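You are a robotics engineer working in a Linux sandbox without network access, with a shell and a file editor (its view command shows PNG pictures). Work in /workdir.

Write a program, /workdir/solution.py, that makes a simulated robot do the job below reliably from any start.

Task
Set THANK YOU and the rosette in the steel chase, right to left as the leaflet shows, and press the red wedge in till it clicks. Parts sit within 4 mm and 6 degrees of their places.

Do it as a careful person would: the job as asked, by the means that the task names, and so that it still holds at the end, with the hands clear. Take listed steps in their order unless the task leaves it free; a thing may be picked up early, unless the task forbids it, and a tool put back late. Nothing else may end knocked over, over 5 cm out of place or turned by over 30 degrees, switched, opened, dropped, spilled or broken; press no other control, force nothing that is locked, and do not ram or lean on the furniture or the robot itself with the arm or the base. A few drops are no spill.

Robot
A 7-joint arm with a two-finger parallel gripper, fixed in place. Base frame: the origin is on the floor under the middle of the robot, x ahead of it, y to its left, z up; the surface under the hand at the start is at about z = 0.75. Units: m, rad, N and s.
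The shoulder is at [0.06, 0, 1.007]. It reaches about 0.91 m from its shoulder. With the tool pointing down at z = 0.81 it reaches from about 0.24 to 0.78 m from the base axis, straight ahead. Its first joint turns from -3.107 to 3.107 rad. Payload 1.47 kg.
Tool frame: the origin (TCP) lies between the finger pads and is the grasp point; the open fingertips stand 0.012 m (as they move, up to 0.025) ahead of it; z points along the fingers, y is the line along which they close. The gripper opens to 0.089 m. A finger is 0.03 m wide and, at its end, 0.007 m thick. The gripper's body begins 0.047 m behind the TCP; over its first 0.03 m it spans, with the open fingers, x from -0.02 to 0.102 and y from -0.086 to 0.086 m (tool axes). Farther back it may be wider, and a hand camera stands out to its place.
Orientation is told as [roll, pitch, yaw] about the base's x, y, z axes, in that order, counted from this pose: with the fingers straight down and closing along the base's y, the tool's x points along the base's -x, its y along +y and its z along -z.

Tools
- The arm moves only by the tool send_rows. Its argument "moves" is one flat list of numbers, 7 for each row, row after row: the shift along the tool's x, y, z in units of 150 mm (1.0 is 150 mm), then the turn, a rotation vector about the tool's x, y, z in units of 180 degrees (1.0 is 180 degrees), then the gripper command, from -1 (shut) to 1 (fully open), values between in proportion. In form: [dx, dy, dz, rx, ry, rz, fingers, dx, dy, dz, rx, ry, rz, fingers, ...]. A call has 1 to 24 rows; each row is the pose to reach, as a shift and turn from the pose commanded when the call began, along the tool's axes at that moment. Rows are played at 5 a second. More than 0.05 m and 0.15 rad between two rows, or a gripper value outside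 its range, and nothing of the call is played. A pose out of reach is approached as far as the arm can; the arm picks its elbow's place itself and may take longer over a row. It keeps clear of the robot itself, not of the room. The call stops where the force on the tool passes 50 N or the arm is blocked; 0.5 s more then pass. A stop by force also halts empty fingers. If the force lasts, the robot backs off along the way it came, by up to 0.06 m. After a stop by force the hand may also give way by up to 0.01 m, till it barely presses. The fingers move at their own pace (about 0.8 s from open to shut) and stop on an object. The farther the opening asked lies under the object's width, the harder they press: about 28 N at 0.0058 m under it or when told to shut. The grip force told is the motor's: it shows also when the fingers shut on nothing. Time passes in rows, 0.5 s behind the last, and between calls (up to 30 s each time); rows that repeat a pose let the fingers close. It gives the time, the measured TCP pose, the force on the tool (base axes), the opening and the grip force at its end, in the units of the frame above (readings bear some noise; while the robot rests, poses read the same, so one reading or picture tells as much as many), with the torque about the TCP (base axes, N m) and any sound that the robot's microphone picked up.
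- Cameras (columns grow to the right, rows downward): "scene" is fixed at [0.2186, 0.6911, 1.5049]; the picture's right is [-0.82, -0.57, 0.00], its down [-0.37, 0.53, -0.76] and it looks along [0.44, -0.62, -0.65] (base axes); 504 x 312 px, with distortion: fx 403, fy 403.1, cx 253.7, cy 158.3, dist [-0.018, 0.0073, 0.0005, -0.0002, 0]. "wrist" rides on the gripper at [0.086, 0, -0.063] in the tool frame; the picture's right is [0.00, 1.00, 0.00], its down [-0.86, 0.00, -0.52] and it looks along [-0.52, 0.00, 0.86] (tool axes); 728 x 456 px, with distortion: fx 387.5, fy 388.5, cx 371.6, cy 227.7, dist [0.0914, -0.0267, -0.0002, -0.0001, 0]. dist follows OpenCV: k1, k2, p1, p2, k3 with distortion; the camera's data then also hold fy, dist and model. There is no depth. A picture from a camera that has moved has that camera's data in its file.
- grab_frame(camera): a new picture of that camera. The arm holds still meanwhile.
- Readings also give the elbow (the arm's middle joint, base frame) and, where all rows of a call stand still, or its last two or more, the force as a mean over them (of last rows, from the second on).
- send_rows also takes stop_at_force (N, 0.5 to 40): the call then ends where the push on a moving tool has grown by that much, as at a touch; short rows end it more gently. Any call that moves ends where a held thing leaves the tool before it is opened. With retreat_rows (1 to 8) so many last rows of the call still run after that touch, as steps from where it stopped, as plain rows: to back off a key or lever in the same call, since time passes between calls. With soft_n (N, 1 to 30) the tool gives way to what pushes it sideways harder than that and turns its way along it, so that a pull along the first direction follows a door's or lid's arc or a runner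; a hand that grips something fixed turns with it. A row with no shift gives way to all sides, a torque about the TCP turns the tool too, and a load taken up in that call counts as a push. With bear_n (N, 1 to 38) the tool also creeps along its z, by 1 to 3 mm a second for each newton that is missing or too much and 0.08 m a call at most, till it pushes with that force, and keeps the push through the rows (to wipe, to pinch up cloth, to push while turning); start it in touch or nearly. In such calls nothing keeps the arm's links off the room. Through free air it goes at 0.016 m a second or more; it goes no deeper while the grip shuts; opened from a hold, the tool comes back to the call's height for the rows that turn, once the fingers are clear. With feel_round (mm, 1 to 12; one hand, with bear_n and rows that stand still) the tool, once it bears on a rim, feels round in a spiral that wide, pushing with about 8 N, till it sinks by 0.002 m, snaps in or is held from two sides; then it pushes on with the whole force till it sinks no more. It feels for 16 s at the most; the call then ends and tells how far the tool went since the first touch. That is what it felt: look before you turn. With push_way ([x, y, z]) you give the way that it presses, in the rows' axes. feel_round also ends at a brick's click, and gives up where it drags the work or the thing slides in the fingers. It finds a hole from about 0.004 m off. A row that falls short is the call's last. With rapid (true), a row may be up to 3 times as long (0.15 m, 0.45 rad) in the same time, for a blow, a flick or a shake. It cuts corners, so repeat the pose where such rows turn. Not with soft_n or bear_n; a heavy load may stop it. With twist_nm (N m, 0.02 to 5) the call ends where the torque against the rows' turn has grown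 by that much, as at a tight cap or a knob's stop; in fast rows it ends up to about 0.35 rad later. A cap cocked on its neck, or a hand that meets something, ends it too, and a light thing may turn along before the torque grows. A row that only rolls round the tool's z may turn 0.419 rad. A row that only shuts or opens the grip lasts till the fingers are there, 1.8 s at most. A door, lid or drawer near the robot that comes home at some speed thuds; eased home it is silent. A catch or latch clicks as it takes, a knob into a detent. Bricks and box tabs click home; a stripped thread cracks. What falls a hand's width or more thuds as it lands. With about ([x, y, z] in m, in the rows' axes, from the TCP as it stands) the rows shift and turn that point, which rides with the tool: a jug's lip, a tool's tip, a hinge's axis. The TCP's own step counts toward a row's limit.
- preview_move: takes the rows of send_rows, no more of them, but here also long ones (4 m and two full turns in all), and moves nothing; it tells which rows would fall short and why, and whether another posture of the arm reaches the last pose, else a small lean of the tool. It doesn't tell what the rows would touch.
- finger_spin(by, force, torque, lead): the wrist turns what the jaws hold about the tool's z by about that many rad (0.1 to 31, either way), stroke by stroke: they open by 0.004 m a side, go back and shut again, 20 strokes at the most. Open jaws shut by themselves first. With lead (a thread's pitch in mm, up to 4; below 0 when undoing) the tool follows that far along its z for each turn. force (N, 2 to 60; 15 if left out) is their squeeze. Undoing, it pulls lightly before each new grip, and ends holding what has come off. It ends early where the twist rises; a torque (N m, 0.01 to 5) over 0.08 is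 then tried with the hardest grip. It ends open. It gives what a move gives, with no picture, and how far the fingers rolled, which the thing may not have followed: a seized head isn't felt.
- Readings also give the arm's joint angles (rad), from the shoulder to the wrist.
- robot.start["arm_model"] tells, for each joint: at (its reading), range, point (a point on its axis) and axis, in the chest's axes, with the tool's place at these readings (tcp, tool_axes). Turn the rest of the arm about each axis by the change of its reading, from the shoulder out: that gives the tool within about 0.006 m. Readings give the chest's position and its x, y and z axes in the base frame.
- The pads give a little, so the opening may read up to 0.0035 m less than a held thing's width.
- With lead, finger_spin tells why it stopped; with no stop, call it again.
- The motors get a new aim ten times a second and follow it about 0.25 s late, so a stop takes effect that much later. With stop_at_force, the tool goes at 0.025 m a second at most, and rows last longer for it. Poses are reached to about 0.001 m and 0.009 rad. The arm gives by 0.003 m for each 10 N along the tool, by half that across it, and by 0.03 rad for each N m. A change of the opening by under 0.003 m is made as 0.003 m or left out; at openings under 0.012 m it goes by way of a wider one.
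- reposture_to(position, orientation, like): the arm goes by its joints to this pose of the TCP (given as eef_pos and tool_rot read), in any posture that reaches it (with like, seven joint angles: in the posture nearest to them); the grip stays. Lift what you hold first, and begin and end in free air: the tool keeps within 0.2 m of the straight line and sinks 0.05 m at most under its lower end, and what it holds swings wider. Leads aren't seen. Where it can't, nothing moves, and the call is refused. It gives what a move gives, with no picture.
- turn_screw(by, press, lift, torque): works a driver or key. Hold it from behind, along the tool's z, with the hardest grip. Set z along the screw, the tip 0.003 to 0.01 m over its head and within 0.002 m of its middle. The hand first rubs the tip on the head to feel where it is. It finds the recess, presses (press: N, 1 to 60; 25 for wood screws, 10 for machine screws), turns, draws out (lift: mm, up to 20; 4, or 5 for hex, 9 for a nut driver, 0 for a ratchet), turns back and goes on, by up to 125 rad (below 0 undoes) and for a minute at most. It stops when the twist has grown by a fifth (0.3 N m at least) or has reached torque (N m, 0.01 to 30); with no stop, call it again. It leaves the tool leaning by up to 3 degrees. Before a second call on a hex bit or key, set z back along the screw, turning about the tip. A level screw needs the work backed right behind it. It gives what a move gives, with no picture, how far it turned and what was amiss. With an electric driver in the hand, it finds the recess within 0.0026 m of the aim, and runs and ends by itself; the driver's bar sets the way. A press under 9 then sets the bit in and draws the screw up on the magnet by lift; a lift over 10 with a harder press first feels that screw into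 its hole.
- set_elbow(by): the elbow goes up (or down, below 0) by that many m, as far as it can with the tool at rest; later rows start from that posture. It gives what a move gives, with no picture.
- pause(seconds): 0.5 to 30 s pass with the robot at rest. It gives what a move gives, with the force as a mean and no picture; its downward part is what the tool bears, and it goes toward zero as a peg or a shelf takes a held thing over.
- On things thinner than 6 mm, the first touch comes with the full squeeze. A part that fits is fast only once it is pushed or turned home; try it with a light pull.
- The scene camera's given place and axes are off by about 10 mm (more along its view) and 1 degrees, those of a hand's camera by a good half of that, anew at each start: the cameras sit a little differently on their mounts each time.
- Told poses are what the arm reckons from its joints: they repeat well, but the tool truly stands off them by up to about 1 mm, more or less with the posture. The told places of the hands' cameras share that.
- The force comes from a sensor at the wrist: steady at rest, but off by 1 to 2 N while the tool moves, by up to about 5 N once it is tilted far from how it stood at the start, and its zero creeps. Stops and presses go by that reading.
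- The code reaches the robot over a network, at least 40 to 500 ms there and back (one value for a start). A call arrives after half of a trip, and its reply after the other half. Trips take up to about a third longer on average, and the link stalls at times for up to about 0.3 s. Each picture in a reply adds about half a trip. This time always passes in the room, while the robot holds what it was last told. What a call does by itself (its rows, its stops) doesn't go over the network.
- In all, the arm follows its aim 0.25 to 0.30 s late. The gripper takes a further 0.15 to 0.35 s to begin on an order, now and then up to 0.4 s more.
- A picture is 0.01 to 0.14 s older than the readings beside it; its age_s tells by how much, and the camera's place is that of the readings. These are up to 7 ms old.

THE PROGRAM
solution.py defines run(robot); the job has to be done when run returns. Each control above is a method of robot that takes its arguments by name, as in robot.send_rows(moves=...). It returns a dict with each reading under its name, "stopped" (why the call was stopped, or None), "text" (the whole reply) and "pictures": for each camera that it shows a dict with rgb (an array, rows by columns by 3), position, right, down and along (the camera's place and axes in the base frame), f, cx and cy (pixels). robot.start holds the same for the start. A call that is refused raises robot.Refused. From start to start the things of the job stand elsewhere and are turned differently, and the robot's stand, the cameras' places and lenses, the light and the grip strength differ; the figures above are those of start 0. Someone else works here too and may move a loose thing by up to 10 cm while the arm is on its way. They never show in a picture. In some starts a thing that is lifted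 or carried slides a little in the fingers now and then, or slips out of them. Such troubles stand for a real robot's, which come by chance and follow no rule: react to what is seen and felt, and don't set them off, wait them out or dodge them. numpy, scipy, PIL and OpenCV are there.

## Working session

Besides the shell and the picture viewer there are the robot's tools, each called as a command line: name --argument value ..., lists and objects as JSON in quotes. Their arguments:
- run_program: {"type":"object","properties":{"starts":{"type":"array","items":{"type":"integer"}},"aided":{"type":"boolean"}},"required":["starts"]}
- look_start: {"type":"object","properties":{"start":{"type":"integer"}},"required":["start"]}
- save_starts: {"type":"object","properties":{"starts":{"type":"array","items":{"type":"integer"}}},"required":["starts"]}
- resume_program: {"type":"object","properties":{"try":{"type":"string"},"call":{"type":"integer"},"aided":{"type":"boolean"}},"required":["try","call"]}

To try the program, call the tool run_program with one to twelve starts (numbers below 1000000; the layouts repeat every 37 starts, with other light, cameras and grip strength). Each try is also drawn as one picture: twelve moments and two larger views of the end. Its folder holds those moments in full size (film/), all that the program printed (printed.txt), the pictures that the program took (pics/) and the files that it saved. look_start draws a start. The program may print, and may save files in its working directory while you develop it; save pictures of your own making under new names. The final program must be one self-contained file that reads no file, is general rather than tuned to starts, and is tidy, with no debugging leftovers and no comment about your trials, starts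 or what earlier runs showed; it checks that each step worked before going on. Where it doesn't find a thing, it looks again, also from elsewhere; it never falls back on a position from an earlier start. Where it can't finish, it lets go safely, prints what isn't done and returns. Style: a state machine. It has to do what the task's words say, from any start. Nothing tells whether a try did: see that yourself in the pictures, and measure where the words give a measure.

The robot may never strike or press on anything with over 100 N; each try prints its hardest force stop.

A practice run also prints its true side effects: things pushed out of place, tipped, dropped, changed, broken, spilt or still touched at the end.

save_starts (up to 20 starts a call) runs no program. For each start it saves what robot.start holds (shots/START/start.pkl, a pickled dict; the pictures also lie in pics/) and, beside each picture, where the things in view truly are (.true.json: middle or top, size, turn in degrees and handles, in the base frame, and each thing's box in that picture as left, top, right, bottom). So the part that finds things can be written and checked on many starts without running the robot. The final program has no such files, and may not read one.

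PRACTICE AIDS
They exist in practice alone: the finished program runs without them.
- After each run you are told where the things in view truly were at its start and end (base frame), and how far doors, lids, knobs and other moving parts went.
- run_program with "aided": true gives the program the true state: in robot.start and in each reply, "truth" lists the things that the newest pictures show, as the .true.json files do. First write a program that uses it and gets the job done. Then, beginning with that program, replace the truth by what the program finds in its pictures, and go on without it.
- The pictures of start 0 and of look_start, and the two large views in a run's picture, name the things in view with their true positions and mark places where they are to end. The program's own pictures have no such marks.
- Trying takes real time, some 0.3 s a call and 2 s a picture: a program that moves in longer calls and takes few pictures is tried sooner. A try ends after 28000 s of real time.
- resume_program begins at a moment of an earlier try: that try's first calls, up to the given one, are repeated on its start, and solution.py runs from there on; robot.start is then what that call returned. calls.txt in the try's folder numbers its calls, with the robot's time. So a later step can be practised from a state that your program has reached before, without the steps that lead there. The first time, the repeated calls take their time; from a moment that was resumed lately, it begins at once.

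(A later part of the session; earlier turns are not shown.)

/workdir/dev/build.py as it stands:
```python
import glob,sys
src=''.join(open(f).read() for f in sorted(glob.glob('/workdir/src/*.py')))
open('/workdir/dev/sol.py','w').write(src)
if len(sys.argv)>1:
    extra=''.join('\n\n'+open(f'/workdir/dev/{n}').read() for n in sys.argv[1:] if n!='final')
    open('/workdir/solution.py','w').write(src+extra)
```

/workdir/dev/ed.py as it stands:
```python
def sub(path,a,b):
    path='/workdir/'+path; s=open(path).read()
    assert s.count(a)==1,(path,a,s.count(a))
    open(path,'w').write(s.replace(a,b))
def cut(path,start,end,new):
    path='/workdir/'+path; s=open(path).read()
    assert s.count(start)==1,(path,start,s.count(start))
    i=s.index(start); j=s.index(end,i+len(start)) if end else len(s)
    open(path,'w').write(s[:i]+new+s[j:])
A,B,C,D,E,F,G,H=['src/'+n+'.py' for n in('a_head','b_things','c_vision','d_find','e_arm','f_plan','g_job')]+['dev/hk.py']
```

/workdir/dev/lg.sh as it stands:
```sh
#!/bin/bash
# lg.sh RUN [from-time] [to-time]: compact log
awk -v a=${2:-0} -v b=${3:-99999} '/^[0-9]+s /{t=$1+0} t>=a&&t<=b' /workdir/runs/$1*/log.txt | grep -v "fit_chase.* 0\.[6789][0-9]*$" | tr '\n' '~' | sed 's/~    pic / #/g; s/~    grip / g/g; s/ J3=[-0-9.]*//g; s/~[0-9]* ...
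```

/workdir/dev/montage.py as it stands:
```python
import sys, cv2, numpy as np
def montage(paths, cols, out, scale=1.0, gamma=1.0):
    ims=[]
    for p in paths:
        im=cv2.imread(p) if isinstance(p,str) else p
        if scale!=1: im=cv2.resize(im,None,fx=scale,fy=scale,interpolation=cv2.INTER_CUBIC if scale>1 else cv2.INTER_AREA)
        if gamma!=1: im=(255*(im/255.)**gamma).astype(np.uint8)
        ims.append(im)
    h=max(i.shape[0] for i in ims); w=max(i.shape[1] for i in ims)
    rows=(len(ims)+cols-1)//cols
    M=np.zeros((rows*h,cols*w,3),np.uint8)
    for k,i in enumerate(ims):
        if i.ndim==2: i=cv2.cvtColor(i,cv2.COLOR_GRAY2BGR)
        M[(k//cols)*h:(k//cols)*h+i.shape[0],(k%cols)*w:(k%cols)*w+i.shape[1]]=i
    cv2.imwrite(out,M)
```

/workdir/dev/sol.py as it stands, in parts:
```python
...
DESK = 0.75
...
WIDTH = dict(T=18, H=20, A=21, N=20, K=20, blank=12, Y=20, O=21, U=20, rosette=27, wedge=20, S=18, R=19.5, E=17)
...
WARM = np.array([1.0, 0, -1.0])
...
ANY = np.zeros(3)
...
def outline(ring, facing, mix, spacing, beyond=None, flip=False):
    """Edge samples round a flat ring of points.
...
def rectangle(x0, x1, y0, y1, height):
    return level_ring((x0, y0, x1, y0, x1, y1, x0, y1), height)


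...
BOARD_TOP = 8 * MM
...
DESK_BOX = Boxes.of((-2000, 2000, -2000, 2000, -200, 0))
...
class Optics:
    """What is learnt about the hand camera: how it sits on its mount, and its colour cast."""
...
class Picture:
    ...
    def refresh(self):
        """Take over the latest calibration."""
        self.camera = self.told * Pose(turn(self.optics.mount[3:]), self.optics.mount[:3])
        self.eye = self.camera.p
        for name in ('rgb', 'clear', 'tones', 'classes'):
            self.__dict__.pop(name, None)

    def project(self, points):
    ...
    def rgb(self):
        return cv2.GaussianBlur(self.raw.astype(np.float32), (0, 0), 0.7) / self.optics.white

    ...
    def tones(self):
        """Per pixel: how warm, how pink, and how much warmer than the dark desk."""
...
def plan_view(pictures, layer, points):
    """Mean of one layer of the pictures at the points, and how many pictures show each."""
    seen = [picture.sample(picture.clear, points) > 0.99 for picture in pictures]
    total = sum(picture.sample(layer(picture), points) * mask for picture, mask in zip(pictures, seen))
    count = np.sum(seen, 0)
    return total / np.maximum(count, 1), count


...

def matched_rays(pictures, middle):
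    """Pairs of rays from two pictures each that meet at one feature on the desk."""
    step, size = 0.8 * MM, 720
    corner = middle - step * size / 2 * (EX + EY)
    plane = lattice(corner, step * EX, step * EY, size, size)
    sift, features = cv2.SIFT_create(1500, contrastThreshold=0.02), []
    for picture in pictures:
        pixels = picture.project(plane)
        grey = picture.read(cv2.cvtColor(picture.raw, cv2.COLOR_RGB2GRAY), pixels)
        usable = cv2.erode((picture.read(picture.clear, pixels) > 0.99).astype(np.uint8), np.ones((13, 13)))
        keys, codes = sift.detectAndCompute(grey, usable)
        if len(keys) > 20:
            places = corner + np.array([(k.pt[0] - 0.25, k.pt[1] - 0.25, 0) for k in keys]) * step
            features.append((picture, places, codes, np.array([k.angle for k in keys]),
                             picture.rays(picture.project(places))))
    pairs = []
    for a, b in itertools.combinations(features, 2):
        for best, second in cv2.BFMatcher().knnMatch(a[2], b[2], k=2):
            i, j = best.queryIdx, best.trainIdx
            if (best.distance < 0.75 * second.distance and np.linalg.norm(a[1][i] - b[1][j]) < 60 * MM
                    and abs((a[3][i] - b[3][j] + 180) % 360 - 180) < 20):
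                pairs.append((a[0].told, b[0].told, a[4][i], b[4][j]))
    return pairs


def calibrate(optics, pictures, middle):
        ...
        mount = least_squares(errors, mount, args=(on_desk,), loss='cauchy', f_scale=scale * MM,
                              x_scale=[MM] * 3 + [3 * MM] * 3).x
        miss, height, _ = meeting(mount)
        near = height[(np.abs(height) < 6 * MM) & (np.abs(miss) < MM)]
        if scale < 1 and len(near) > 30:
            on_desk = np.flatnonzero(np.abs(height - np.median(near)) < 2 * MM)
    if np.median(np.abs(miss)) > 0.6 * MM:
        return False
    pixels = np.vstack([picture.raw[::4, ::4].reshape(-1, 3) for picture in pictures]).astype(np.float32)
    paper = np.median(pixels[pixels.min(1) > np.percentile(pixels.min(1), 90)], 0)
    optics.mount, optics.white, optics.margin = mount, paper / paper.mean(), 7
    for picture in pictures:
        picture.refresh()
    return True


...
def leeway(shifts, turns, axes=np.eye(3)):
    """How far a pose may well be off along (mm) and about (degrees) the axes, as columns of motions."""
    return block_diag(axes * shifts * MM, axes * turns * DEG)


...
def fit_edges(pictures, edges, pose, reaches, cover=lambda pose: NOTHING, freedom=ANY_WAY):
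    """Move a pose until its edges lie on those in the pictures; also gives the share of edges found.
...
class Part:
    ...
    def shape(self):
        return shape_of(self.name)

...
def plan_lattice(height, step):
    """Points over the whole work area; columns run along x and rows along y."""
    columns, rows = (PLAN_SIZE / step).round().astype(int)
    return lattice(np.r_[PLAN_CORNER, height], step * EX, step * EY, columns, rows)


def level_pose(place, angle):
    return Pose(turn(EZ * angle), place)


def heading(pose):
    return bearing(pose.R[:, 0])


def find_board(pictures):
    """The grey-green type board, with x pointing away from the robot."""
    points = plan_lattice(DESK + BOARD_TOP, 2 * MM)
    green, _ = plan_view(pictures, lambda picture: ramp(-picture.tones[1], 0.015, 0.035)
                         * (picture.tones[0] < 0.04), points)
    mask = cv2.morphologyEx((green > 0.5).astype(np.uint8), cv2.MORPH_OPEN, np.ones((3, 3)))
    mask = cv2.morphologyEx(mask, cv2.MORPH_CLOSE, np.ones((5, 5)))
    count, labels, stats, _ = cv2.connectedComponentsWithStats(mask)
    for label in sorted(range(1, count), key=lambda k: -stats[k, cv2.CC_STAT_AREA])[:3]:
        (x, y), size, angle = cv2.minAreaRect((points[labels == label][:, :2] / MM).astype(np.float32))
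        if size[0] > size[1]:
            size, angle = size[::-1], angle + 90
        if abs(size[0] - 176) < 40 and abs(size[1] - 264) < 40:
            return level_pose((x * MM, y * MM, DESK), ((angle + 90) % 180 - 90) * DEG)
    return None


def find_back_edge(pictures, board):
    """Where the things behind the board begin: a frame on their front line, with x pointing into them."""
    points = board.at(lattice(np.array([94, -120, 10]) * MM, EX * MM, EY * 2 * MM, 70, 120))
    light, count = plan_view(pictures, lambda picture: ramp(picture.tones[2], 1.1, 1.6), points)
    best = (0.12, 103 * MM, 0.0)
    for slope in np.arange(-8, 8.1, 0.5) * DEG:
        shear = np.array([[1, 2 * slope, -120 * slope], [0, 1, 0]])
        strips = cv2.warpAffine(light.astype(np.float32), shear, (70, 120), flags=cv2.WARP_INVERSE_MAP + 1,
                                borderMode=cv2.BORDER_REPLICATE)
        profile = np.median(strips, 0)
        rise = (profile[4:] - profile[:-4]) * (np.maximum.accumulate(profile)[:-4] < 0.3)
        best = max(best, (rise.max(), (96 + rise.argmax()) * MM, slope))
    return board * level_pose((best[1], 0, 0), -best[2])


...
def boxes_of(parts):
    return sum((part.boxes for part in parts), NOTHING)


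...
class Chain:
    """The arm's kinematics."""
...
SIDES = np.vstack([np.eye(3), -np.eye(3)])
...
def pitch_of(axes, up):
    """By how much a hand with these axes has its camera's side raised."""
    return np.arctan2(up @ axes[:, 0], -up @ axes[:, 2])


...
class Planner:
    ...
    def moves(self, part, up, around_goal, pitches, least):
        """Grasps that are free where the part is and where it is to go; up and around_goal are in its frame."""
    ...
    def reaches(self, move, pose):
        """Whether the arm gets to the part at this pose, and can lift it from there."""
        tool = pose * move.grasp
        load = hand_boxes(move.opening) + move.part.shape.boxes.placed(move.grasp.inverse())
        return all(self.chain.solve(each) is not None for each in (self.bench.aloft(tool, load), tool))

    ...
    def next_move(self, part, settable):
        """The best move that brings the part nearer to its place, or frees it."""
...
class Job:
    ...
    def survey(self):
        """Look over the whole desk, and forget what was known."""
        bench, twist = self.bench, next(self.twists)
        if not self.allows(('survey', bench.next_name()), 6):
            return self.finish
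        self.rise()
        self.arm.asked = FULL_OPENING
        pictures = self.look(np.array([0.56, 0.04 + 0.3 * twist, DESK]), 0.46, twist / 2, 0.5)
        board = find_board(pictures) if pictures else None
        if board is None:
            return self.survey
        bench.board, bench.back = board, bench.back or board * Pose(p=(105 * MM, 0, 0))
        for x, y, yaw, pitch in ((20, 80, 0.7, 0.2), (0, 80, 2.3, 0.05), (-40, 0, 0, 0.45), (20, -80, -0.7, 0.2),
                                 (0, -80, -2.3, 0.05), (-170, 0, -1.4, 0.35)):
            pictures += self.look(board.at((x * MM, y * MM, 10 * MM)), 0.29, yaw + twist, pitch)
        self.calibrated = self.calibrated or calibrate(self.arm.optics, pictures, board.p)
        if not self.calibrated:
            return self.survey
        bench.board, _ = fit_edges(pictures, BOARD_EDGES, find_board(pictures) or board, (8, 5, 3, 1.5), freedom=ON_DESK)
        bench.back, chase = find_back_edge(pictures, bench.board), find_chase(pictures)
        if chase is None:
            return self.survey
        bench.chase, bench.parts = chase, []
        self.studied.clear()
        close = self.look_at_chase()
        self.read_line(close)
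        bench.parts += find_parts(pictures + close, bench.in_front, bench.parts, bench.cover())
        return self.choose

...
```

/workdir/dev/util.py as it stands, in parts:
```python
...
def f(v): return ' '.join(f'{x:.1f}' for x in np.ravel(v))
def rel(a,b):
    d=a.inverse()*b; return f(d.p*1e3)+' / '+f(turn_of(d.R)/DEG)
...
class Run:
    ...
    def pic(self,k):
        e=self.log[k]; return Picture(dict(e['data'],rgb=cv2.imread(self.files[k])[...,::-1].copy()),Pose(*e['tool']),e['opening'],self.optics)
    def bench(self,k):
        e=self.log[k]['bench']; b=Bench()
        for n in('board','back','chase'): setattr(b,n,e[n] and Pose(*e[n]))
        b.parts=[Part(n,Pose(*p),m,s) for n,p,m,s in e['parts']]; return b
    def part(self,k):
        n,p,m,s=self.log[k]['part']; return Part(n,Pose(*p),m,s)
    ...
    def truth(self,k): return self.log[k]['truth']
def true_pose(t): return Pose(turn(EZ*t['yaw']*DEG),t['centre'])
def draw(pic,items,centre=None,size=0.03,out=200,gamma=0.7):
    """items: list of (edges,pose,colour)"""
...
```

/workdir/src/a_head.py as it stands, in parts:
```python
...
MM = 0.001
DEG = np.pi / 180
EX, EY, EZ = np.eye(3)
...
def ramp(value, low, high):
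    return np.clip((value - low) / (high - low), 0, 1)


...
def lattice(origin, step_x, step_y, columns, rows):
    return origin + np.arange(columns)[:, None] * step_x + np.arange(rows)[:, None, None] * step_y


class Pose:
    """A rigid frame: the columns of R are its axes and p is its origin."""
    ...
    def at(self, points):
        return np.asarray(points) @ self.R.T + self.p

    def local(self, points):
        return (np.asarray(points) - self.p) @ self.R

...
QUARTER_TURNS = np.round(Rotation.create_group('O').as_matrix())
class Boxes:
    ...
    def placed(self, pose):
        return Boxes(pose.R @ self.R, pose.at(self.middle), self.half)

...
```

```bash
cd /workdir/dev; cat > v4.py <<'EOF'
from util import *
R=Run((20,4)); R.optics=Optics()
ims=[]
for k in (0,1):
    p=R.pic(k); ims.append(draw(p,[],None,0,728,1))
    g=ramp(-p.tones[1],0.015,0.035)*(p.tones[0]<0.04); ims.append(np.uint8(g*255))
    t=R.truth(k)['type board']; c=np.array(t['centre'])+(0.01,0.0,0.003)
    for dx in (-0.07,-0.01,0.05):
        u=p.project(c+(dx,0.08,0)).astype(int); print(p.rgb[u[1],u[0]],p.tones[0][u[1],u[0]],p.tones[1][u[1],u[0]])
montage(ims,2,'m1.png')
EOF
python3 v4.py; cd ..; dev/lg.sh 020_start21 | grep -v "^ [A-Za-z]* m[01]\.[0-9]* .*t0 y[-0-9]*\]$" | grep -B3 -A12 -E "EXC|survey" | cut -c1-180 | head -90
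```

```text
[ 90.09   98.61  100.999] -0.03727142 -0.020945685
[82.374 90.753 92.428] -0.03743814 -0.0249625
[54.317 42.22  34.78 ] 0.14545362 0.03467432
[73.037 78.888 80.875] -0.033242457 -0.016389403
[69.542 75.918 76.889] -0.032604262 -0.023987856
[33.62  22.899 21.825] 0.14499913 0.11859158
0s survey  #0 #1 #2 #3 #4 #5 #6 #7 #8
 wedge m0.97 @634.5 -189.4 762.8 t70 y-91 [true wedge d0.8 t71 y-92]
 rosette? m1.20 @698.4 -205.1 764.1 t91 y49 [true rosette d0.9 t90 y-89]
 chase 529.7 -41.2 750.0 -98.1 [0.53, -0.042, 0.757] -98.0 back 115.0 -0.0 0.0
 cpu 33
 move T m1.24 @686.7 -99.7 769.3 t0 y-90 [true T d0.8 t0 y-90] sets cost 2.2 w 24/33 pitch -0>0 tip 0.0 0.0 1.0
44s pick T #9
 fit_again T m0.91 @686.8 -99.6 769.3 t0 y-90 [true T d0.8 t0 y-90] -0.0 0.0 -0.0 / -0.0 -0.0 0.3 g0.0 -> 24.0
80s align T #10
 fit_held T m1.03 @515.6 -135.7 815.8 t0 y-98 [true T d1.8 t1 y-98] 0.0 -0.5 -0.3 / -0.0 -0.3 0.0
85s insert T #11
 fit_held T m1.02 @516.1 -136.6 778.8 t1 y-98 [true T d1.9 t1 y-98] 0.1 0.2 -0.6 / -0.0 -0.3 0.0 g32.0 -> 32.0
96s check_set T g50.0 -> 49.9 #12
--
 fit_again H m0.90 @742.6 -47.4 769.2 t1 y-89 [true H d1.1 t0 y-90] -0.2 -0.2 0.0 / -0.0 0.0 0.5 g0.0 -> 24.0
111s align H
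 STOP row 4: the held thing left the tool heard None at 690.9 -58.5 848.1 F 0.1 0.1 -0.3 w 0.0
 EXC Snag  [('align', 1695), ('travel', 1469)]
114s recover H
114s study H #14 #15 #16 #17 #18 #19
 H? m1.30 @791.6 -59.3 759.9 t88 y-105 [true H d0.8 t90 y-100]
 cpu 14
140s check_line H #20 #21
164s study H #22 #23 #24
 H m0.96 @792.2 -59.0 759.7 t91 y21 [true H d1.1 t90 y-100]
 cpu 4
181s survey H #25 #26 #27 #28 #29 #30 #31 #32 #33
 wedge m0.97 @634.6 -189.3 762.7 t70 y-94 [true wedge d0.9 t71 y-92]
 H? m1.32 @791.9 -59.0 759.9 t89 y108 [true H d1.0 t90 y-100]
 rosette? m1.07 @698.5 -205.2 763.7 t90 y-143 [true rosette d1.0 t90 y-89]
 chase 529.8 -41.2 750.0 -98.1 [0.53, -0.042, 0.757] -98.0 back 115.0 -0.0 0.0
 cpu 25
230s study H #34 #35 #36
 H? m1.08 @791.7 -58.6 760.8 t89 y-46 [true H d1.7 t90 y-100]
 cpu 3
269s survey H #37 #38 #39 #40 #41 #42 #43 #44 #45
 wedge m1.01 @634.5 -189.2 762.8 t70 y88 [true wedge d1.0 t71 y-92]
 H? m1.25 @791.8 -58.8 759.8 t88 y-146 [true H d1.2 t90 y-100]
 rosette? m1.03 @698.4 -205.7 763.0 t92 y68 [true rosette d1.1 t90 y-89]
 chase 529.7 -41.3 750.0 -98.1 [0.53, -0.042, 0.757] -98.0 back 113.0 -0.0 0.0
 cpu 39
316s study H #46 #47 #48
 H? m1.21 @792.4 -58.8 759.8 t90 y109 [true H d1.2 t90 y-100]
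 cpu 5
 cpu 5
363s survey H #49 #50 #51 #52 #53 #54 #55 #56 #57
 wedge m0.99 @634.5 -189.3 762.8 t70 y-93 [true wedge d0.9 t71 y-92]
 H? m1.31 @791.7 -59.2 760.0 t89 y84 [true H d0.8 t90 y-100]
 rosette? m1.15 @698.4 -205.6 763.9 t89 y-57 [true rosette d0.6 t90 y-89]
 chase 529.8 -41.1 750.0 -98.1 [0.53, -0.042, 0.757] -98.0 back 117.0 -0.0 0.0
 cpu 32
413s study H #58 #59 #60
 H m0.97 @792.1 -59.1 759.7 t90 y-52 [true H d0.9 t90 y-100]
 move H m0.97 @792.1 -59.1 759.7 t90 y-52 [true H d0.9 t90 y-100] to 455.0 125.0 760.0 up -1.0 0.0 -0.0 cost 10.1 w 24/28 pitch -8>-8 tip 12.0 0.0 -5.0
 cpu 4
458s pick H #61
 fit_again H m0.73 @792.2 -59.1 759.7 t90 y-52 [true H d1.0 t90 y-100] 0.0 0.0 -0.0 / 0.2 -0.0 0.0 g0.0 -> 24.0
481s park H
--
 fit_again wedge m0.91 @405.0 -249.3 767.8 t0 y43 [true wedge d0.8 t0 y-137] 0.5 0.5 0.0 / 0.0 -0.0 -0.5 g0.0 -> 16.0
929s align wedge
 STOP row 6: the held thing left the tool heard None at 443.4 -208.2 856.3 F 0.5 0.0 -0.3 w 0.0
 EXC Snag  [('align', 1695), ('travel', 1469)]
932s recover wedge
932s study wedge #113 #114 #115
947s check_line wedge #116 #117
 move wedge m1.00 @430.1 -226.1 768.3 t1 y-153 [true wedge d1.0 t0 y-153] sets cost 2.7 w 16/25 pitch 1>0 tip 0.0 0.0 -7.0
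960s pick wedge #118
 fit_again wedge m0.89 @429.9 -226.1 768.3 t1 y-153 [true wedge d1.0 t0 y-153] 0.2 -0.1 -0.0 / 0.0 0.0 0.3 g0.0 -> 16.0
973s align wedge #119
 fit_held wedge m0.85 @543.9 57.7 823.6 t2 y-98 [true wedge d0.7 t1 y-98] -0.0 -0.4 0.3 / 0.0 -2.1 -0.0
980s insert wedge #120
 SLID 0.1 0.3 0.5 2.8
 fit_held wedge m0.83 @544.0 58.0 799.4 t1 y-98 [true wedge d0.4 t3 y-98] 0.0 -0.3 -0.1 / -0.0 -1.0 0.0
 STOP row 2: FORCE heard None at 544.4 55.7 806.8 F 0.0 -2.7 -0.6 w 16.0 g24.0 -> 24.0
--
 STOP row 14: FORCE heard snap at 545.6 59.7 814.4 F 0.4 -0.3 1.1 w 0.0
1003s inspect wedge #122 #123
1015s finish wedge
t=1016 pics=124 cpu=200 survey=4 pick=17 align=13 insert=11 check_set=11 exc=2 recover=2 study=9 park=4 elbow=1 slid=1 press=1 heard snap=1 ALL SET
```

View /workdir/dev/m1.png

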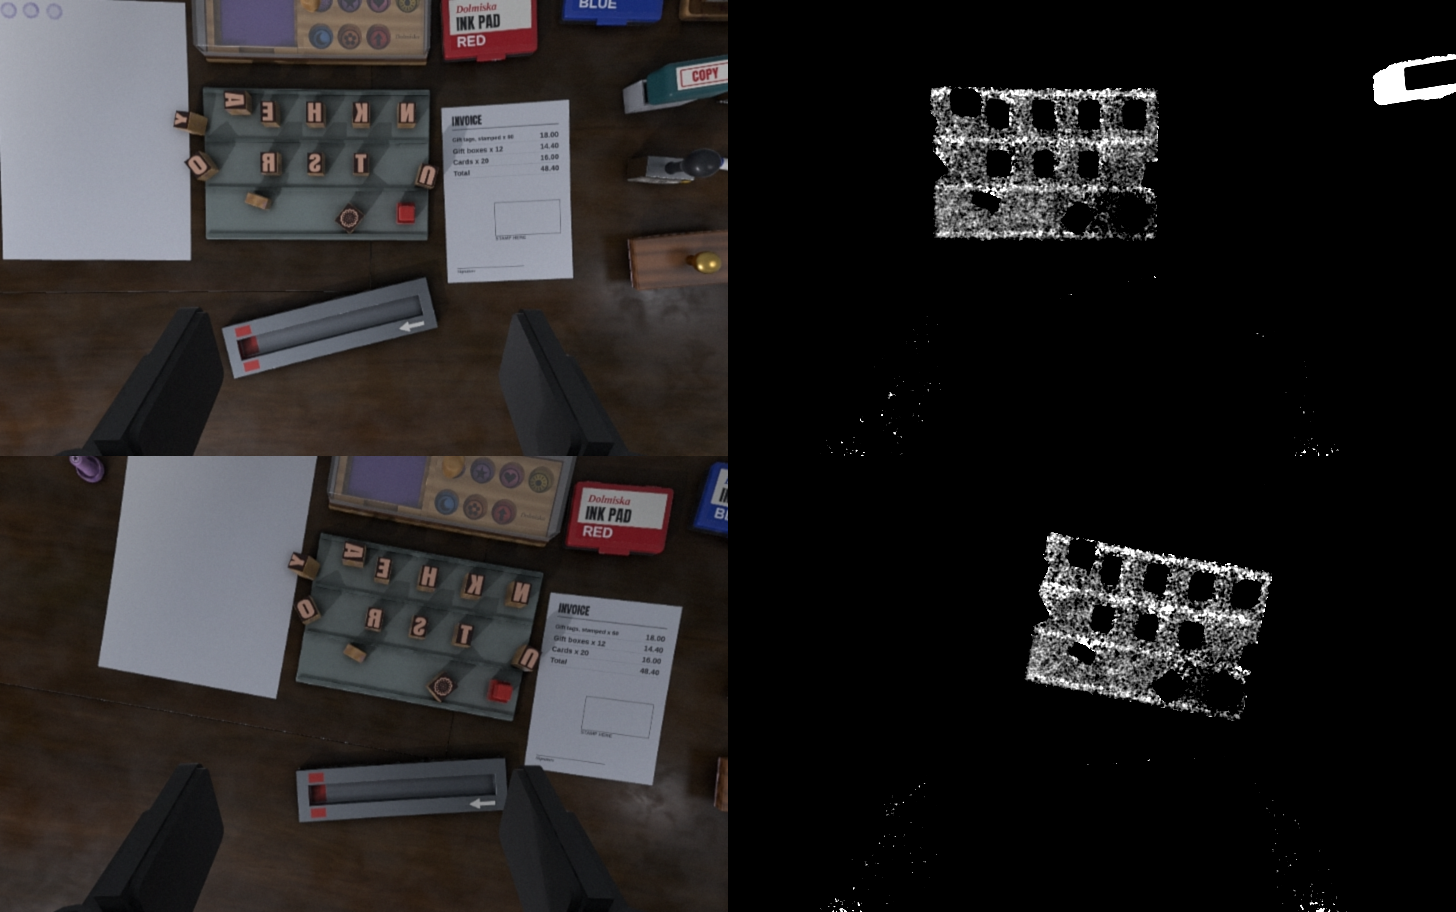

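```bash
cd /workdir/dev; cat > e3.py <<'EOF'
from ed import *
sub(C,"""    pixels = np.vstack([picture.raw[::4, ::4].reshape(-1, 3) for picture in pictures]).astype(np.float32)
    paper = np.median(pixels[pixels.min(1) > np.percentile(pixels.min(1), 90)], 0)
    optics.mount, optics.white, optics.margin = mount, paper / paper.mean(), 7
    for picture in pictures:
        picture.refresh()
    return True
""","""    optics.mount, optics.margin = mount, 7
    balance(optics, pictures)
    return True
""")
sub(C,"""def matched_rays(pictures, middle):""","""def balance(optics, pictures):
    \"\"\"Take the colour cast from the paper on the desk.\"\"\"
    pixels = np.vstack([picture.raw[::4, ::4].reshape(-1, 3) for picture in pictures]).astype(np.float32)
    pixels = pixels[pixels.max(1) < 252]
    paper = np.median(pixels[pixels.min(1) >= np.percentile(pixels.min(1), 90)], 0)
    optics.white = paper / paper.mean()
    for picture in pictures:
        picture.refresh()


def matched_rays(pictures, middle):""")
cut(D,"""    points = plan_lattice(DESK + BOARD_TOP, 2 * MM)
    green""","def find_back_edge","""    points = plan_lattice(DESK + BOARD_TOP, 2 * MM)
    green, _ = plan_view(pictures, lambda picture: np.clip(-picture.tones[1], 0, 0.07) * (picture.tones[0] < 0.04), points)
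    green, fits = cv2.GaussianBlur(green, (0, 0), 1.2), []
    for least in (0.012, 0.017, 0.023, 0.03, 0.04):
        mask = cv2.morphologyEx((green > least).astype(np.uint8), cv2.MORPH_OPEN, np.ones((3, 3)))
        count, labels, stats, _ = cv2.connectedComponentsWithStats(cv2.morphologyEx(mask, cv2.MORPH_CLOSE, np.ones((5, 5))))
        for label in np.flatnonzero(stats[1:, cv2.CC_STAT_AREA] > 4000) + 1:
            (x, y), size, angle = cv2.minAreaRect((points[labels == label][:, :2] / MM).astype(np.float32))
            if size[0] > size[1]:
                size, angle = size[::-1], angle + 90
            fits.append((np.hypot(size[0] - 176, size[1] - 264),
                         level_pose((x * MM, y * MM, DESK), ((angle + 90) % 180 - 90) * DEG)))
    misfit, pose = min(fits, key=lambda fit: fit[0], default=(np.inf, None))
    return pose if misfit < 45 else None


""")
sub(D,"count, labels, stats, _ =","_, labels, stats, _ =")
sub(G,"""        board = find_board(pictures) if pictures else None
""","""        if pictures and not self.calibrated:
            balance(self.arm.optics, pictures)
        board = find_board(pictures) if pictures else None
""")
EOF
python3 e3.py; python3 build.py
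cat > t17.py <<'EOF'
from util import *
import glob
rng=np.random.default_rng(0)
for d in sorted(glob.glob('/workdir/runs/0[12]*_start*')):
    try: R=Run(d); t=R.truth(0)['type board']
    except Exception as e: continue
    if len(R.log)<6: continue
    o=[]; w=R.optics.white
    for trial in range(5):
        R.optics=Optics(); p=R.pic(0)
        if trial: p.raw=np.clip(p.raw*rng.uniform(0.9,1.1,3)*rng.uniform(0.6,1.3)+rng.normal(0,3,p.raw.shape),0,255).astype(np.uint8)
        balance(R.optics,[p]); b=find_board([p])
        if not trial: o.append(str(w)+str(R.optics.white))
        o.append('None' if b is None else f"{np.linalg.norm(b.p[:2]-t['centre'][:2])*1e3:.0f}/{heading(b)/DEG-t['yaw']-90:.0f}")
    print(d[-11:],*o)
EOF
python3 t17.py
cat > t18.py <<'EOF'
from util import *
import sys
R=Run((int(sys.argv[1]),int(sys.argv[2]))); ch=Chain(R.start)
for k in map(int,sys.argv[4:]):
    b=R.bench(k); pl=Planner(b,ch); part=[p for p in b.parts if p.name==sys.argv[3]][0]
    print(k,part.sure,f(part.pose.p*1e3),part.pose.R.round(2).tolist(),f(b.back.local(part.pose.p)*1e3))
    for least in (1.5*MM,0,-2*MM):
        n=r=0
        for up in SIDES:
            axes = next(axes for axes in QUARTER_TURNS if axes[:, 2] @ up > 0.9)
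            desk = DESK_BOX.placed(Pose(axes, -up * part.shape.half))
            for m in pl.moves(part,up,desk,(-16,69),least):
                n+=1; r+=pl.reaches(m,part.pose)
        print(least,n,r)
    t=time.time(); m=pl.next_move(part,part.sure); print(m and (m.cost,m.sets,pitch_of(m.grasp.R,part.pose.R[2])/DEG),time.time()-t)
EOF
python3 t18.py 20 21 H 25 37 49 61
```

```text
/016_start1 [0.984 0.996 1.02 ][0.982 1.    1.018] 5/0 4/0 4/0 5/0 4/0
/017_start0 [0.978 1.003 1.019][0.984 0.998 1.019] 13/0 13/0 14/0 13/0 13/0
017_start11 [0.983 0.996 1.021][0.985 0.998 1.017] 4/0 4/0 4/0 4/0 4/0
/017_start2 [0.987 0.998 1.015][0.991 0.996 1.013] 12/0 12/0 12/0 12/1 12/0
017_start24 [0.955 1.    1.045][0.954 1.002 1.044] 5/0 5/0 4/0 4/0 3/0
018_start11 [0.984 0.996 1.021][0.985 0.998 1.017] 4/0 4/0 4/0 4/0 4/0
018_start19 [0.994 1.006 1.   ][0.998 1.004 0.998] 4/0 4/0 4/0 4/0 4/0
018_start24 [0.956 1.003 1.041][0.954 1.002 1.044] 4/0 4/0 3/0 4/0 4/0
018_start34 [0.966 1.007 1.027][0.966 1.007 1.027] 7/0 7/0 8/0 8/0 7/0
018_start35 [0.984 0.992 1.023][0.986 0.993 1.02 ] 1/0 2/0 2/0 2/0 2/0
/018_start5 [0.996 0.996 1.009][1.    0.994 1.006] 4/0 4/0 4/0 3/0 4/0
019_start10 [0.981 1.014 1.005][0.978 1.014 1.007] 2/0 1/0 2/0 2/1 1/0
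019_start11 [0.983 0.996 1.021][0.983 0.996 1.021] 4/0 4/0 3/0 4/0 4/0
019_start12 [0.98  1.002 1.017][0.982 1.002 1.015] 5/0 7/0 6/0 6/0 6/0
019_start13 [1.002 0.996 1.002][1.004 0.998 0.998] 4/0 5/0 5/0 5/0 5/0
/019_start6 [0.995 1.01  0.995][0.992 1.011 0.998] 9/0 9/0 9/0 10/0 9/0
/019_start7 [0.989 1.009 1.002][0.985 1.011 1.004] 1/0 1/0 1/0 1/0 2/0
/019_start8 [1.    1.006 0.994][1.002 1.008 0.99 ] 7/1 7/0 7/0 6/0 7/0
/019_start9 [0.946 1.018 1.036][0.95  1.016 1.034] 9/0 10/0 9/0 10/0 10/0
020_start11 [0.983 0.996 1.021][0.983 0.996 1.021] 4/0 4/0 4/0 4/0 4/0
020_start14 [0.933 0.996 1.071][0.932 0.998 1.07 ] 7/0 7/0 7/0 6/0 6/0
020_start15 [0.991 1.004 1.004][0.998 1.004 0.998] 6/0 6/0 6/0 6/0 6/0
020_start16 [0.952 1.01  1.039][0.955 1.013 1.032] 9/0 7/0 7/0 8/0 8/0
020_start17 [1.047 0.997 0.956][1.045 0.997 0.958] 2/1 2/1 2/0 2/0 2/0
020_start18 [1.016 0.992 0.992][1.017 0.991 0.991] 5/-1 5/0 5/0 5/0 5/0
020_start20 [0.933 1.002 1.065][0.935 1.    1.065] 5/-1 5/-1 6/0 5/-1 6/-0
020_start21 [1.028 1.013 0.959][1.025 1.011 0.964] 8/1 8/1 8/1 8/1 8/1
020_start22 [0.967 1.008 1.024][0.97  1.007 1.022] 9/0 9/0 9/0 9/0 9/0
020_start23 [1.011 0.995 0.995][1.013 0.995 0.991] 8/-1 8/-0 8/-0 8/-1 8/-1
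/020_start3 [0.953 0.984 1.063][0.957 0.985 1.058] 6/0 6/0 7/-0 6/0 7/-1
/020_start4 [1. 1. 1.][0.961 0.986 1.053] 4/0 4/0 3/0 4/0 4/0
25 True 792.2 -59.0 759.7 [[0.01, 0.52, -0.85], [0.01, -0.86, -0.52], [-1.0, 0.0, -0.02]] -9.3 -11.8 9.7
0.0015 0 0
0 0 0
-0.002 0 0
None 3.447592258453369
37 False 791.7 -58.6 760.8 [[0.09, -0.52, -0.85], [-0.09, 0.84, -0.53], [0.99, 0.12, 0.03]] -9.6 -11.7 10.8
0.0015 0 0
0 0 0
-0.002 0 0
None 3.4181394577026367
49 False 792.4 -58.8 759.8 [[-0.01, -0.52, -0.85], [0.03, 0.85, -0.52], [1.0, -0.03, 0.01]] -6.8 -11.7 9.8
0.0015 0 0
0 0 0
-0.002 0 0
None 3.3792967796325684
61 True 792.1 -59.1 759.7 [[0.01, 0.52, -0.86], [-0.01, -0.86, -0.52], [-1.0, 0.02, -0.0]] -11.1 -11.8 9.7
0.0015 0 0
0 0 0
-0.002 3 3
(np.float64(10.051833687923171), False, np.float64(-7.627159770674603)) 3.674745559692383
```

```bash
cd /workdir/dev; cat > v4.py <<'EOF'
from util import *
R=Run((20,21)); b=R.bench(25); part=[p for p in b.parts if p.name=='H'][0]
line=lambda z:outline(rectangle(0,28,-150,150,z),EZ,ANY,3*MM)
ims=[]
for k in (22,23,24,34,35,36):
    p=R.pic(k); ims.append(draw(p,[(part.shape.edges,part.pose,(0,255,0)),(line(0),b.back,(0,0,255)),(line(44),b.back,(255,255,0))],part.pose.p,0.07,480))
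montage(ims,3,'m1.png')
print({k:(v['centre'],v['size'],v['yaw']) for k,v in R.truth(60).items() if k not in WIDTH})
EOF
python3 v4.py
```

```text
Traceback (most recent call last):
  File "/workdir/dev/v4.py", line 8, in <module>
    print({k:(v['centre'],v['size'],v['yaw']) for k,v in R.truth(60).items() if k not in WIDTH})
                          ~^^^^^^^^
KeyError: 'size'
```

View /workdir/dev/m1.png

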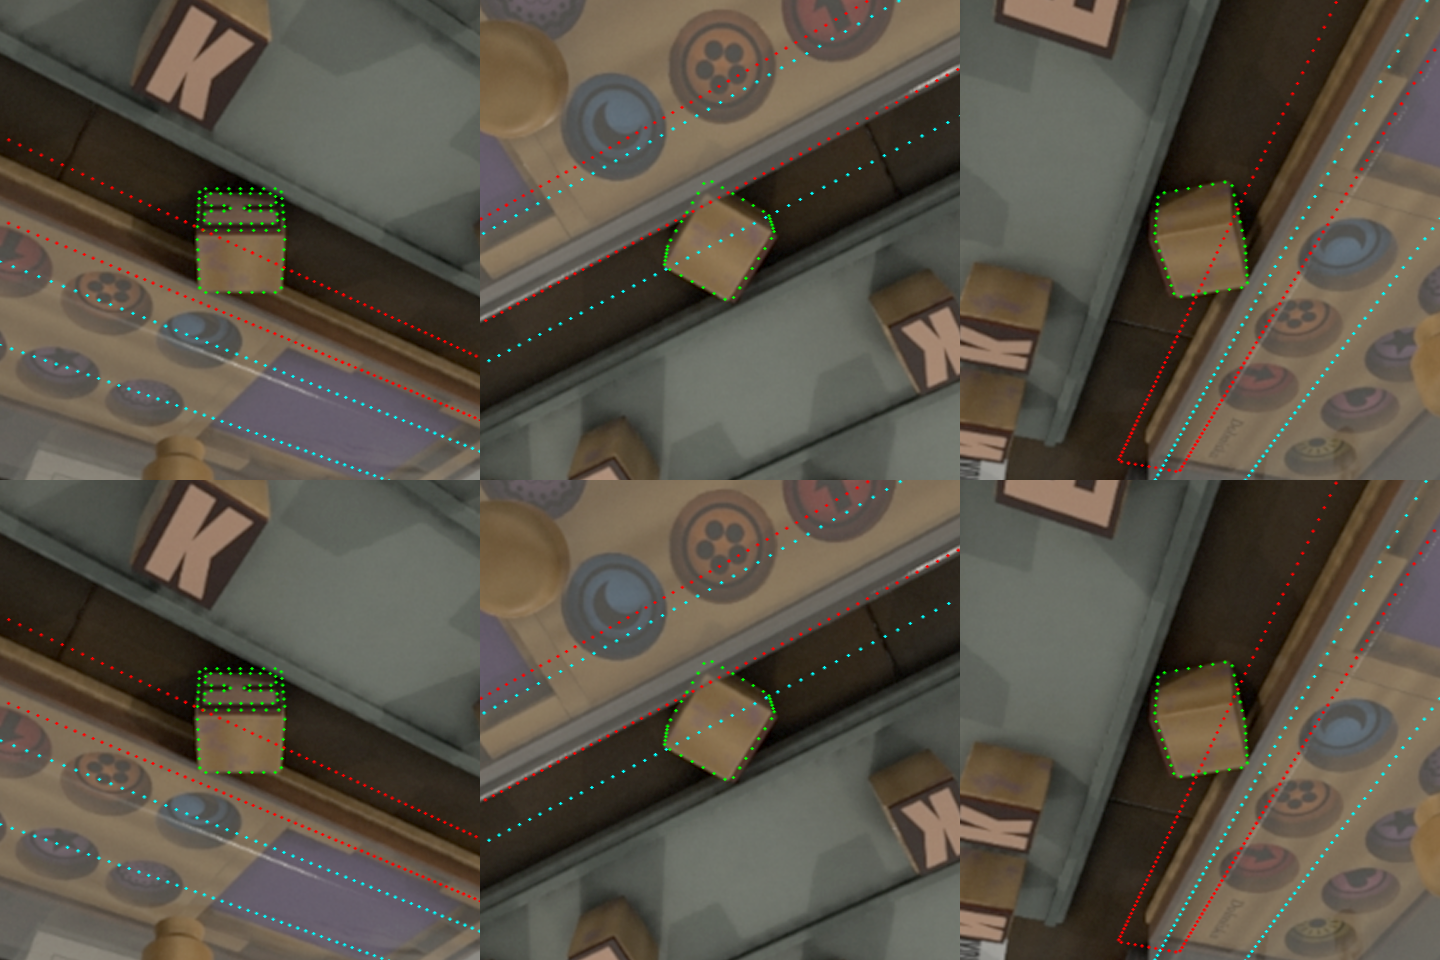

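```bash
cd /workdir/dev; cat > v4.py <<'EOF'
from util import *
ims=[]
for no in ((20,21),(19,9),(20,11),(18,24),(18,35),(20,23),(20,3),(20,14),(19,6),(19,10)):
    R=Run(no); b=R.bench(10); P=[R.pic(k) for k in range(7)]
    pts=b.board.at(lattice(np.array([70,220,0])*MM,-EY*MM/1.5,EX*MM/1.5,720,150))[::-1]
    im=np.dstack([plan_view(P,lambda p:np.ascontiguousarray(p.rgb[...,c]),pts)[0] for c in (2,1,0)])
    im=np.uint8(255*np.clip(im/200,0,1)**0.7).copy()
    for y in range(-200,200,8):
        u=b.board.local(b.back.at((0,y*MM,0)))/MM; cv2.circle(im,(int((220-u[1])*1.5),int(149-(u[0]-70)*1.5)),1,(0,0,255),-1)
    ims.append(im)
print(R.truth(60).keys())
montage(ims,2,'m1.png')
EOF
python3 v4.py
```

```text
dict_keys(['steel chase', 'T', 'H', 'A', 'N', 'K', 'blank', 'Y', 'O', 'U', 'rosette', 'wedge', 'S', 'R', 'type board', 'E', 'clear hood', 'invoice', 'red ink pad lid', 'hinged ink pad', 'stamped sheet'])
```

View /workdir/dev/m1.png

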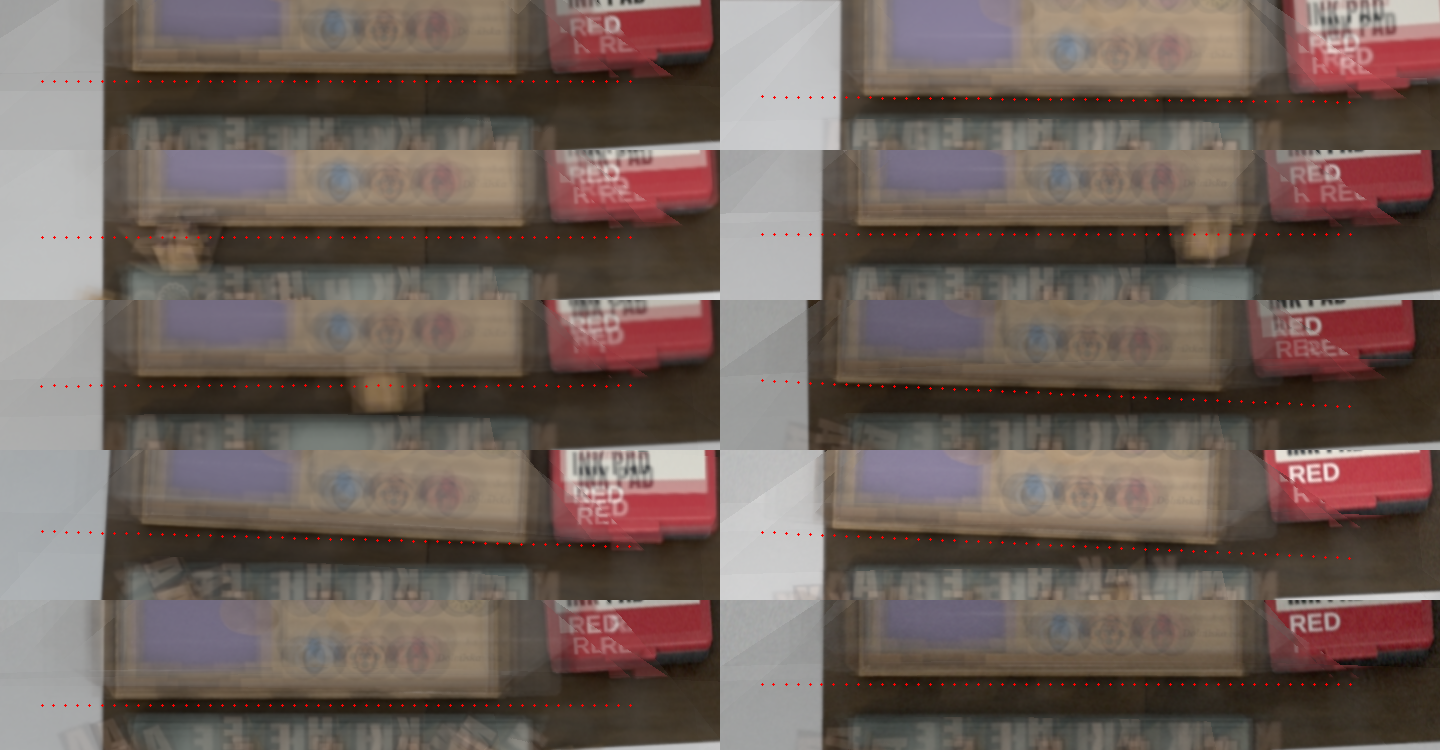

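```bash
cd /workdir/dev; cat > t19.py <<'EOF'
from util import *
import glob
seen=set()
E=outline(rectangle(0,60,-120,120,1),EZ,WARM,4*MM); E=E[E[:,3]<-0.9]
for d in sorted(glob.glob('/workdir/runs/0[12]*_start*'))[::-1]:
    try: R=Run(d); b=R.bench(10); T=R.truth(-1); t=T['clear hood']
    except Exception as e: continue
    s=d.split('start')[1]
    if s in seen: continue
    seen.add(s)
    P=[R.pic(k) for k in range(7)]
    pose,sup=fit_edges(P,E,b.back*Pose(p=(5*MM,0,0)),(6,4,2,1.5),lambda _:boxes_of(b.parts),leeway((10,0,0),(0,0,5),b.back.R))
    Hd=true_pose(t)
    print(s,t['size'],t['yaw'],'old',f(b.board.local(b.back.p)[0]*1e3),'new',rel(b.board,pose),round(sup,2),'hood in new',f(pose.local(Hd.p)*1e3),f((heading(pose)/DEG-t['yaw'])), 'pad',f(pose.local(T['hinged ink pad']['centre'])*1e3) if 'hinged ink pad' in T else '')
print(T.get('hinged ink pad'),t)
EOF
python3 t19.py
```

```text
3 [0.254, 0.09, 0.056] -90.0 old 110.0 new 113.7 -0.1 0.0 / 0.0 0.0 -2.9 0.9 hood in new 45.4 -1.7 34.0 90.0 pad 38.3 -198.7 6.0
23 [0.254, 0.09, 0.056] -92.0 old 107.0 new 111.2 -0.2 0.0 / 0.0 0.0 -1.3 0.88 hood in new 46.1 15.9 34.0 89.7 pad 48.1 -184.2 6.0
22 [0.254, 0.09, 0.056] -90.0 old 112.0 new 118.7 0.2 0.0 / 0.0 0.0 0.0 0.86 hood in new 47.4 1.1 34.0 89.9 pad 40.8 -195.9 6.0
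21 [0.254, 0.09, 0.056] -90.0 old 115.0 new 120.8 -0.0 0.0 / 0.0 0.0 -0.5 0.96 hood in new 47.6 3.5 34.0 89.6 pad 38.9 -197.6 6.0
20 [0.254, 0.09, 0.056] -89.0 old 116.0 new 123.9 0.0 0.0 / 0.0 0.0 0.7 0.86 hood in new 46.6 12.5 34.0 89.7 pad 32.0 -197.4 6.0
18 [0.254, 0.09, 0.056] -90.0 old 107.0 new 112.3 0.0 0.0 / 0.0 0.0 -0.1 0.88 hood in new 46.5 1.0 34.0 89.9 pad 45.8 -198.0 6.0
17 [0.254, 0.09, 0.056] -92.0 old 112.0 new 117.4 -0.4 0.0 / 0.0 0.0 -1.9 0.84 hood in new 45.2 11.4 34.0 90.1 pad 46.2 -194.7 6.0
16 [0.254, 0.09, 0.056] -90.0 old 118.0 new 126.9 0.0 0.0 / 0.0 0.0 -0.2 0.94 hood in new 46.7 10.2 34.0 89.7 pad 32.8 -195.9 6.0
15 [0.254, 0.09, 0.056] -91.0 old 118.0 new 126.6 0.0 0.0 / 0.0 0.0 -0.6 0.92 hood in new 45.1 0.7 34.0 90.5 pad 32.0 -197.4 6.0
14 [0.254, 0.09, 0.056] -92.0 old 106.0 new 111.1 -0.2 0.0 / 0.0 0.0 -2.4 0.88 hood in new 45.9 19.2 34.0 89.5 pad 55.0 -193.6 6.0
11 [0.254, 0.09, 0.056] -90.0 old 111.0 new 118.5 0.0 0.0 / 0.0 0.0 0.0 0.93 hood in new 45.9 -0.4 34.0 90.0 pad 38.8 -197.4 6.0
9 [0.254, 0.09, 0.056] -90.0 old 103.0 new 105.4 -0.0 0.0 / 0.0 0.0 -0.2 0.85 hood in new 45.4 -1.9 34.0 89.6 pad 39.8 -207.0 6.0
8 [0.254, 0.09, 0.056] -90.0 old 113.0 new 118.7 0.0 0.0 / 0.0 0.0 -0.0 0.92 hood in new 46.7 -2.0 34.0 90.1 pad 39.2 -198.9 6.0
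7 [0.254, 0.09, 0.056] -90.0 old 113.0 new 118.6 0.2 0.0 / 0.0 0.0 -0.0 0.89 hood in new 45.6 0.1 34.0 90.0 pad 38.7 -196.9 6.0
6 [0.254, 0.09, 0.056] -90.0 old 99.0 new 104.0 -0.0 0.0 / 0.0 0.0 0.1 0.77 hood in new 44.7 15.3 34.0 90.1 pad 52.3 -197.7 6.0
12 [0.254, 0.09, 0.056] -88.0 old 107.0 new 109.7 0.0 0.0 / 0.0 0.0 2.0 0.87 hood in new 45.6 1.4 34.0 90.1 pad 40.3 -199.6 6.0
10 [0.254, 0.09, 0.056] -90.0 old 113.0 new 118.8 0.0 0.0 / 0.0 0.0 0.0 0.84 hood in new 46.4 -1.2 34.0 90.0 pad 39.2 -198.2 6.0
5 [0.254, 0.09, 0.056] -92.0 old 109.0 new 114.3 -0.2 0.0 / 0.0 0.0 -2.0 0.89 hood in new 47.4 18.1 34.0 89.9 pad 52.1 -194.8 6.0
35 [0.254, 0.09, 0.056] -90.0 old 112.0 new 118.5 -0.0 0.0 / 0.0 0.0 -0.0 0.9 hood in new 46.7 -0.7 34.0 89.9 pad 39.9 -197.7 6.0
34 [0.254, 0.09, 0.056] -90.0 old 110.0 new 117.9 -0.0 0.0 / 0.0 0.0 0.0 0.86 hood in new 47.4 1.5 34.0 90.0 pad 40.5 -195.5 6.0
24 [0.254, 0.09, 0.056] -90.0 old 113.0 new 119.1 0.0 0.0 / 0.0 0.0 -0.0 0.93 hood in new 45.2 -0.2 34.0 89.9 pad 38.7 -197.2 6.0
19 [0.254, 0.09, 0.056] -90.0 old 113.0 new 118.6 0.0 0.0 / 0.0 0.0 -0.0 0.88 hood in new 46.9 -1.2 34.0 90.0 pad 39.9 -198.2 6.0
2 [0.254, 0.09, 0.056] -89.0 old 104.0 new 108.8 0.1 0.0 / 0.0 0.0 0.8 0.95 hood in new 47.4 5.5 34.0 89.9 pad 47.1 -198.6 6.0
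0 [0.254, 0.09, 0.056] -93.0 old 111.0 new 116.7 -0.1 0.0 / 0.0 0.0 -3.2 0.93 hood in new 46.3 5.9 34.0 89.8 pad 52.6 -194.1 6.0
1 [0.254, 0.09, 0.056] -93.0 old 117.0 new 122.2 -0.2 0.0 / 0.0 0.0 -3.0 0.9 hood in new 46.6 19.8 34.0 90.0 pad 
None {'name': 'clear hood', 'centre': [0.807, 0.019, 0.784], 'size': [0.254, 0.09, 0.056], 'yaw': -93.0, 'tilt': 0, 'foot_top_z': [0.756, 0.812]}
```

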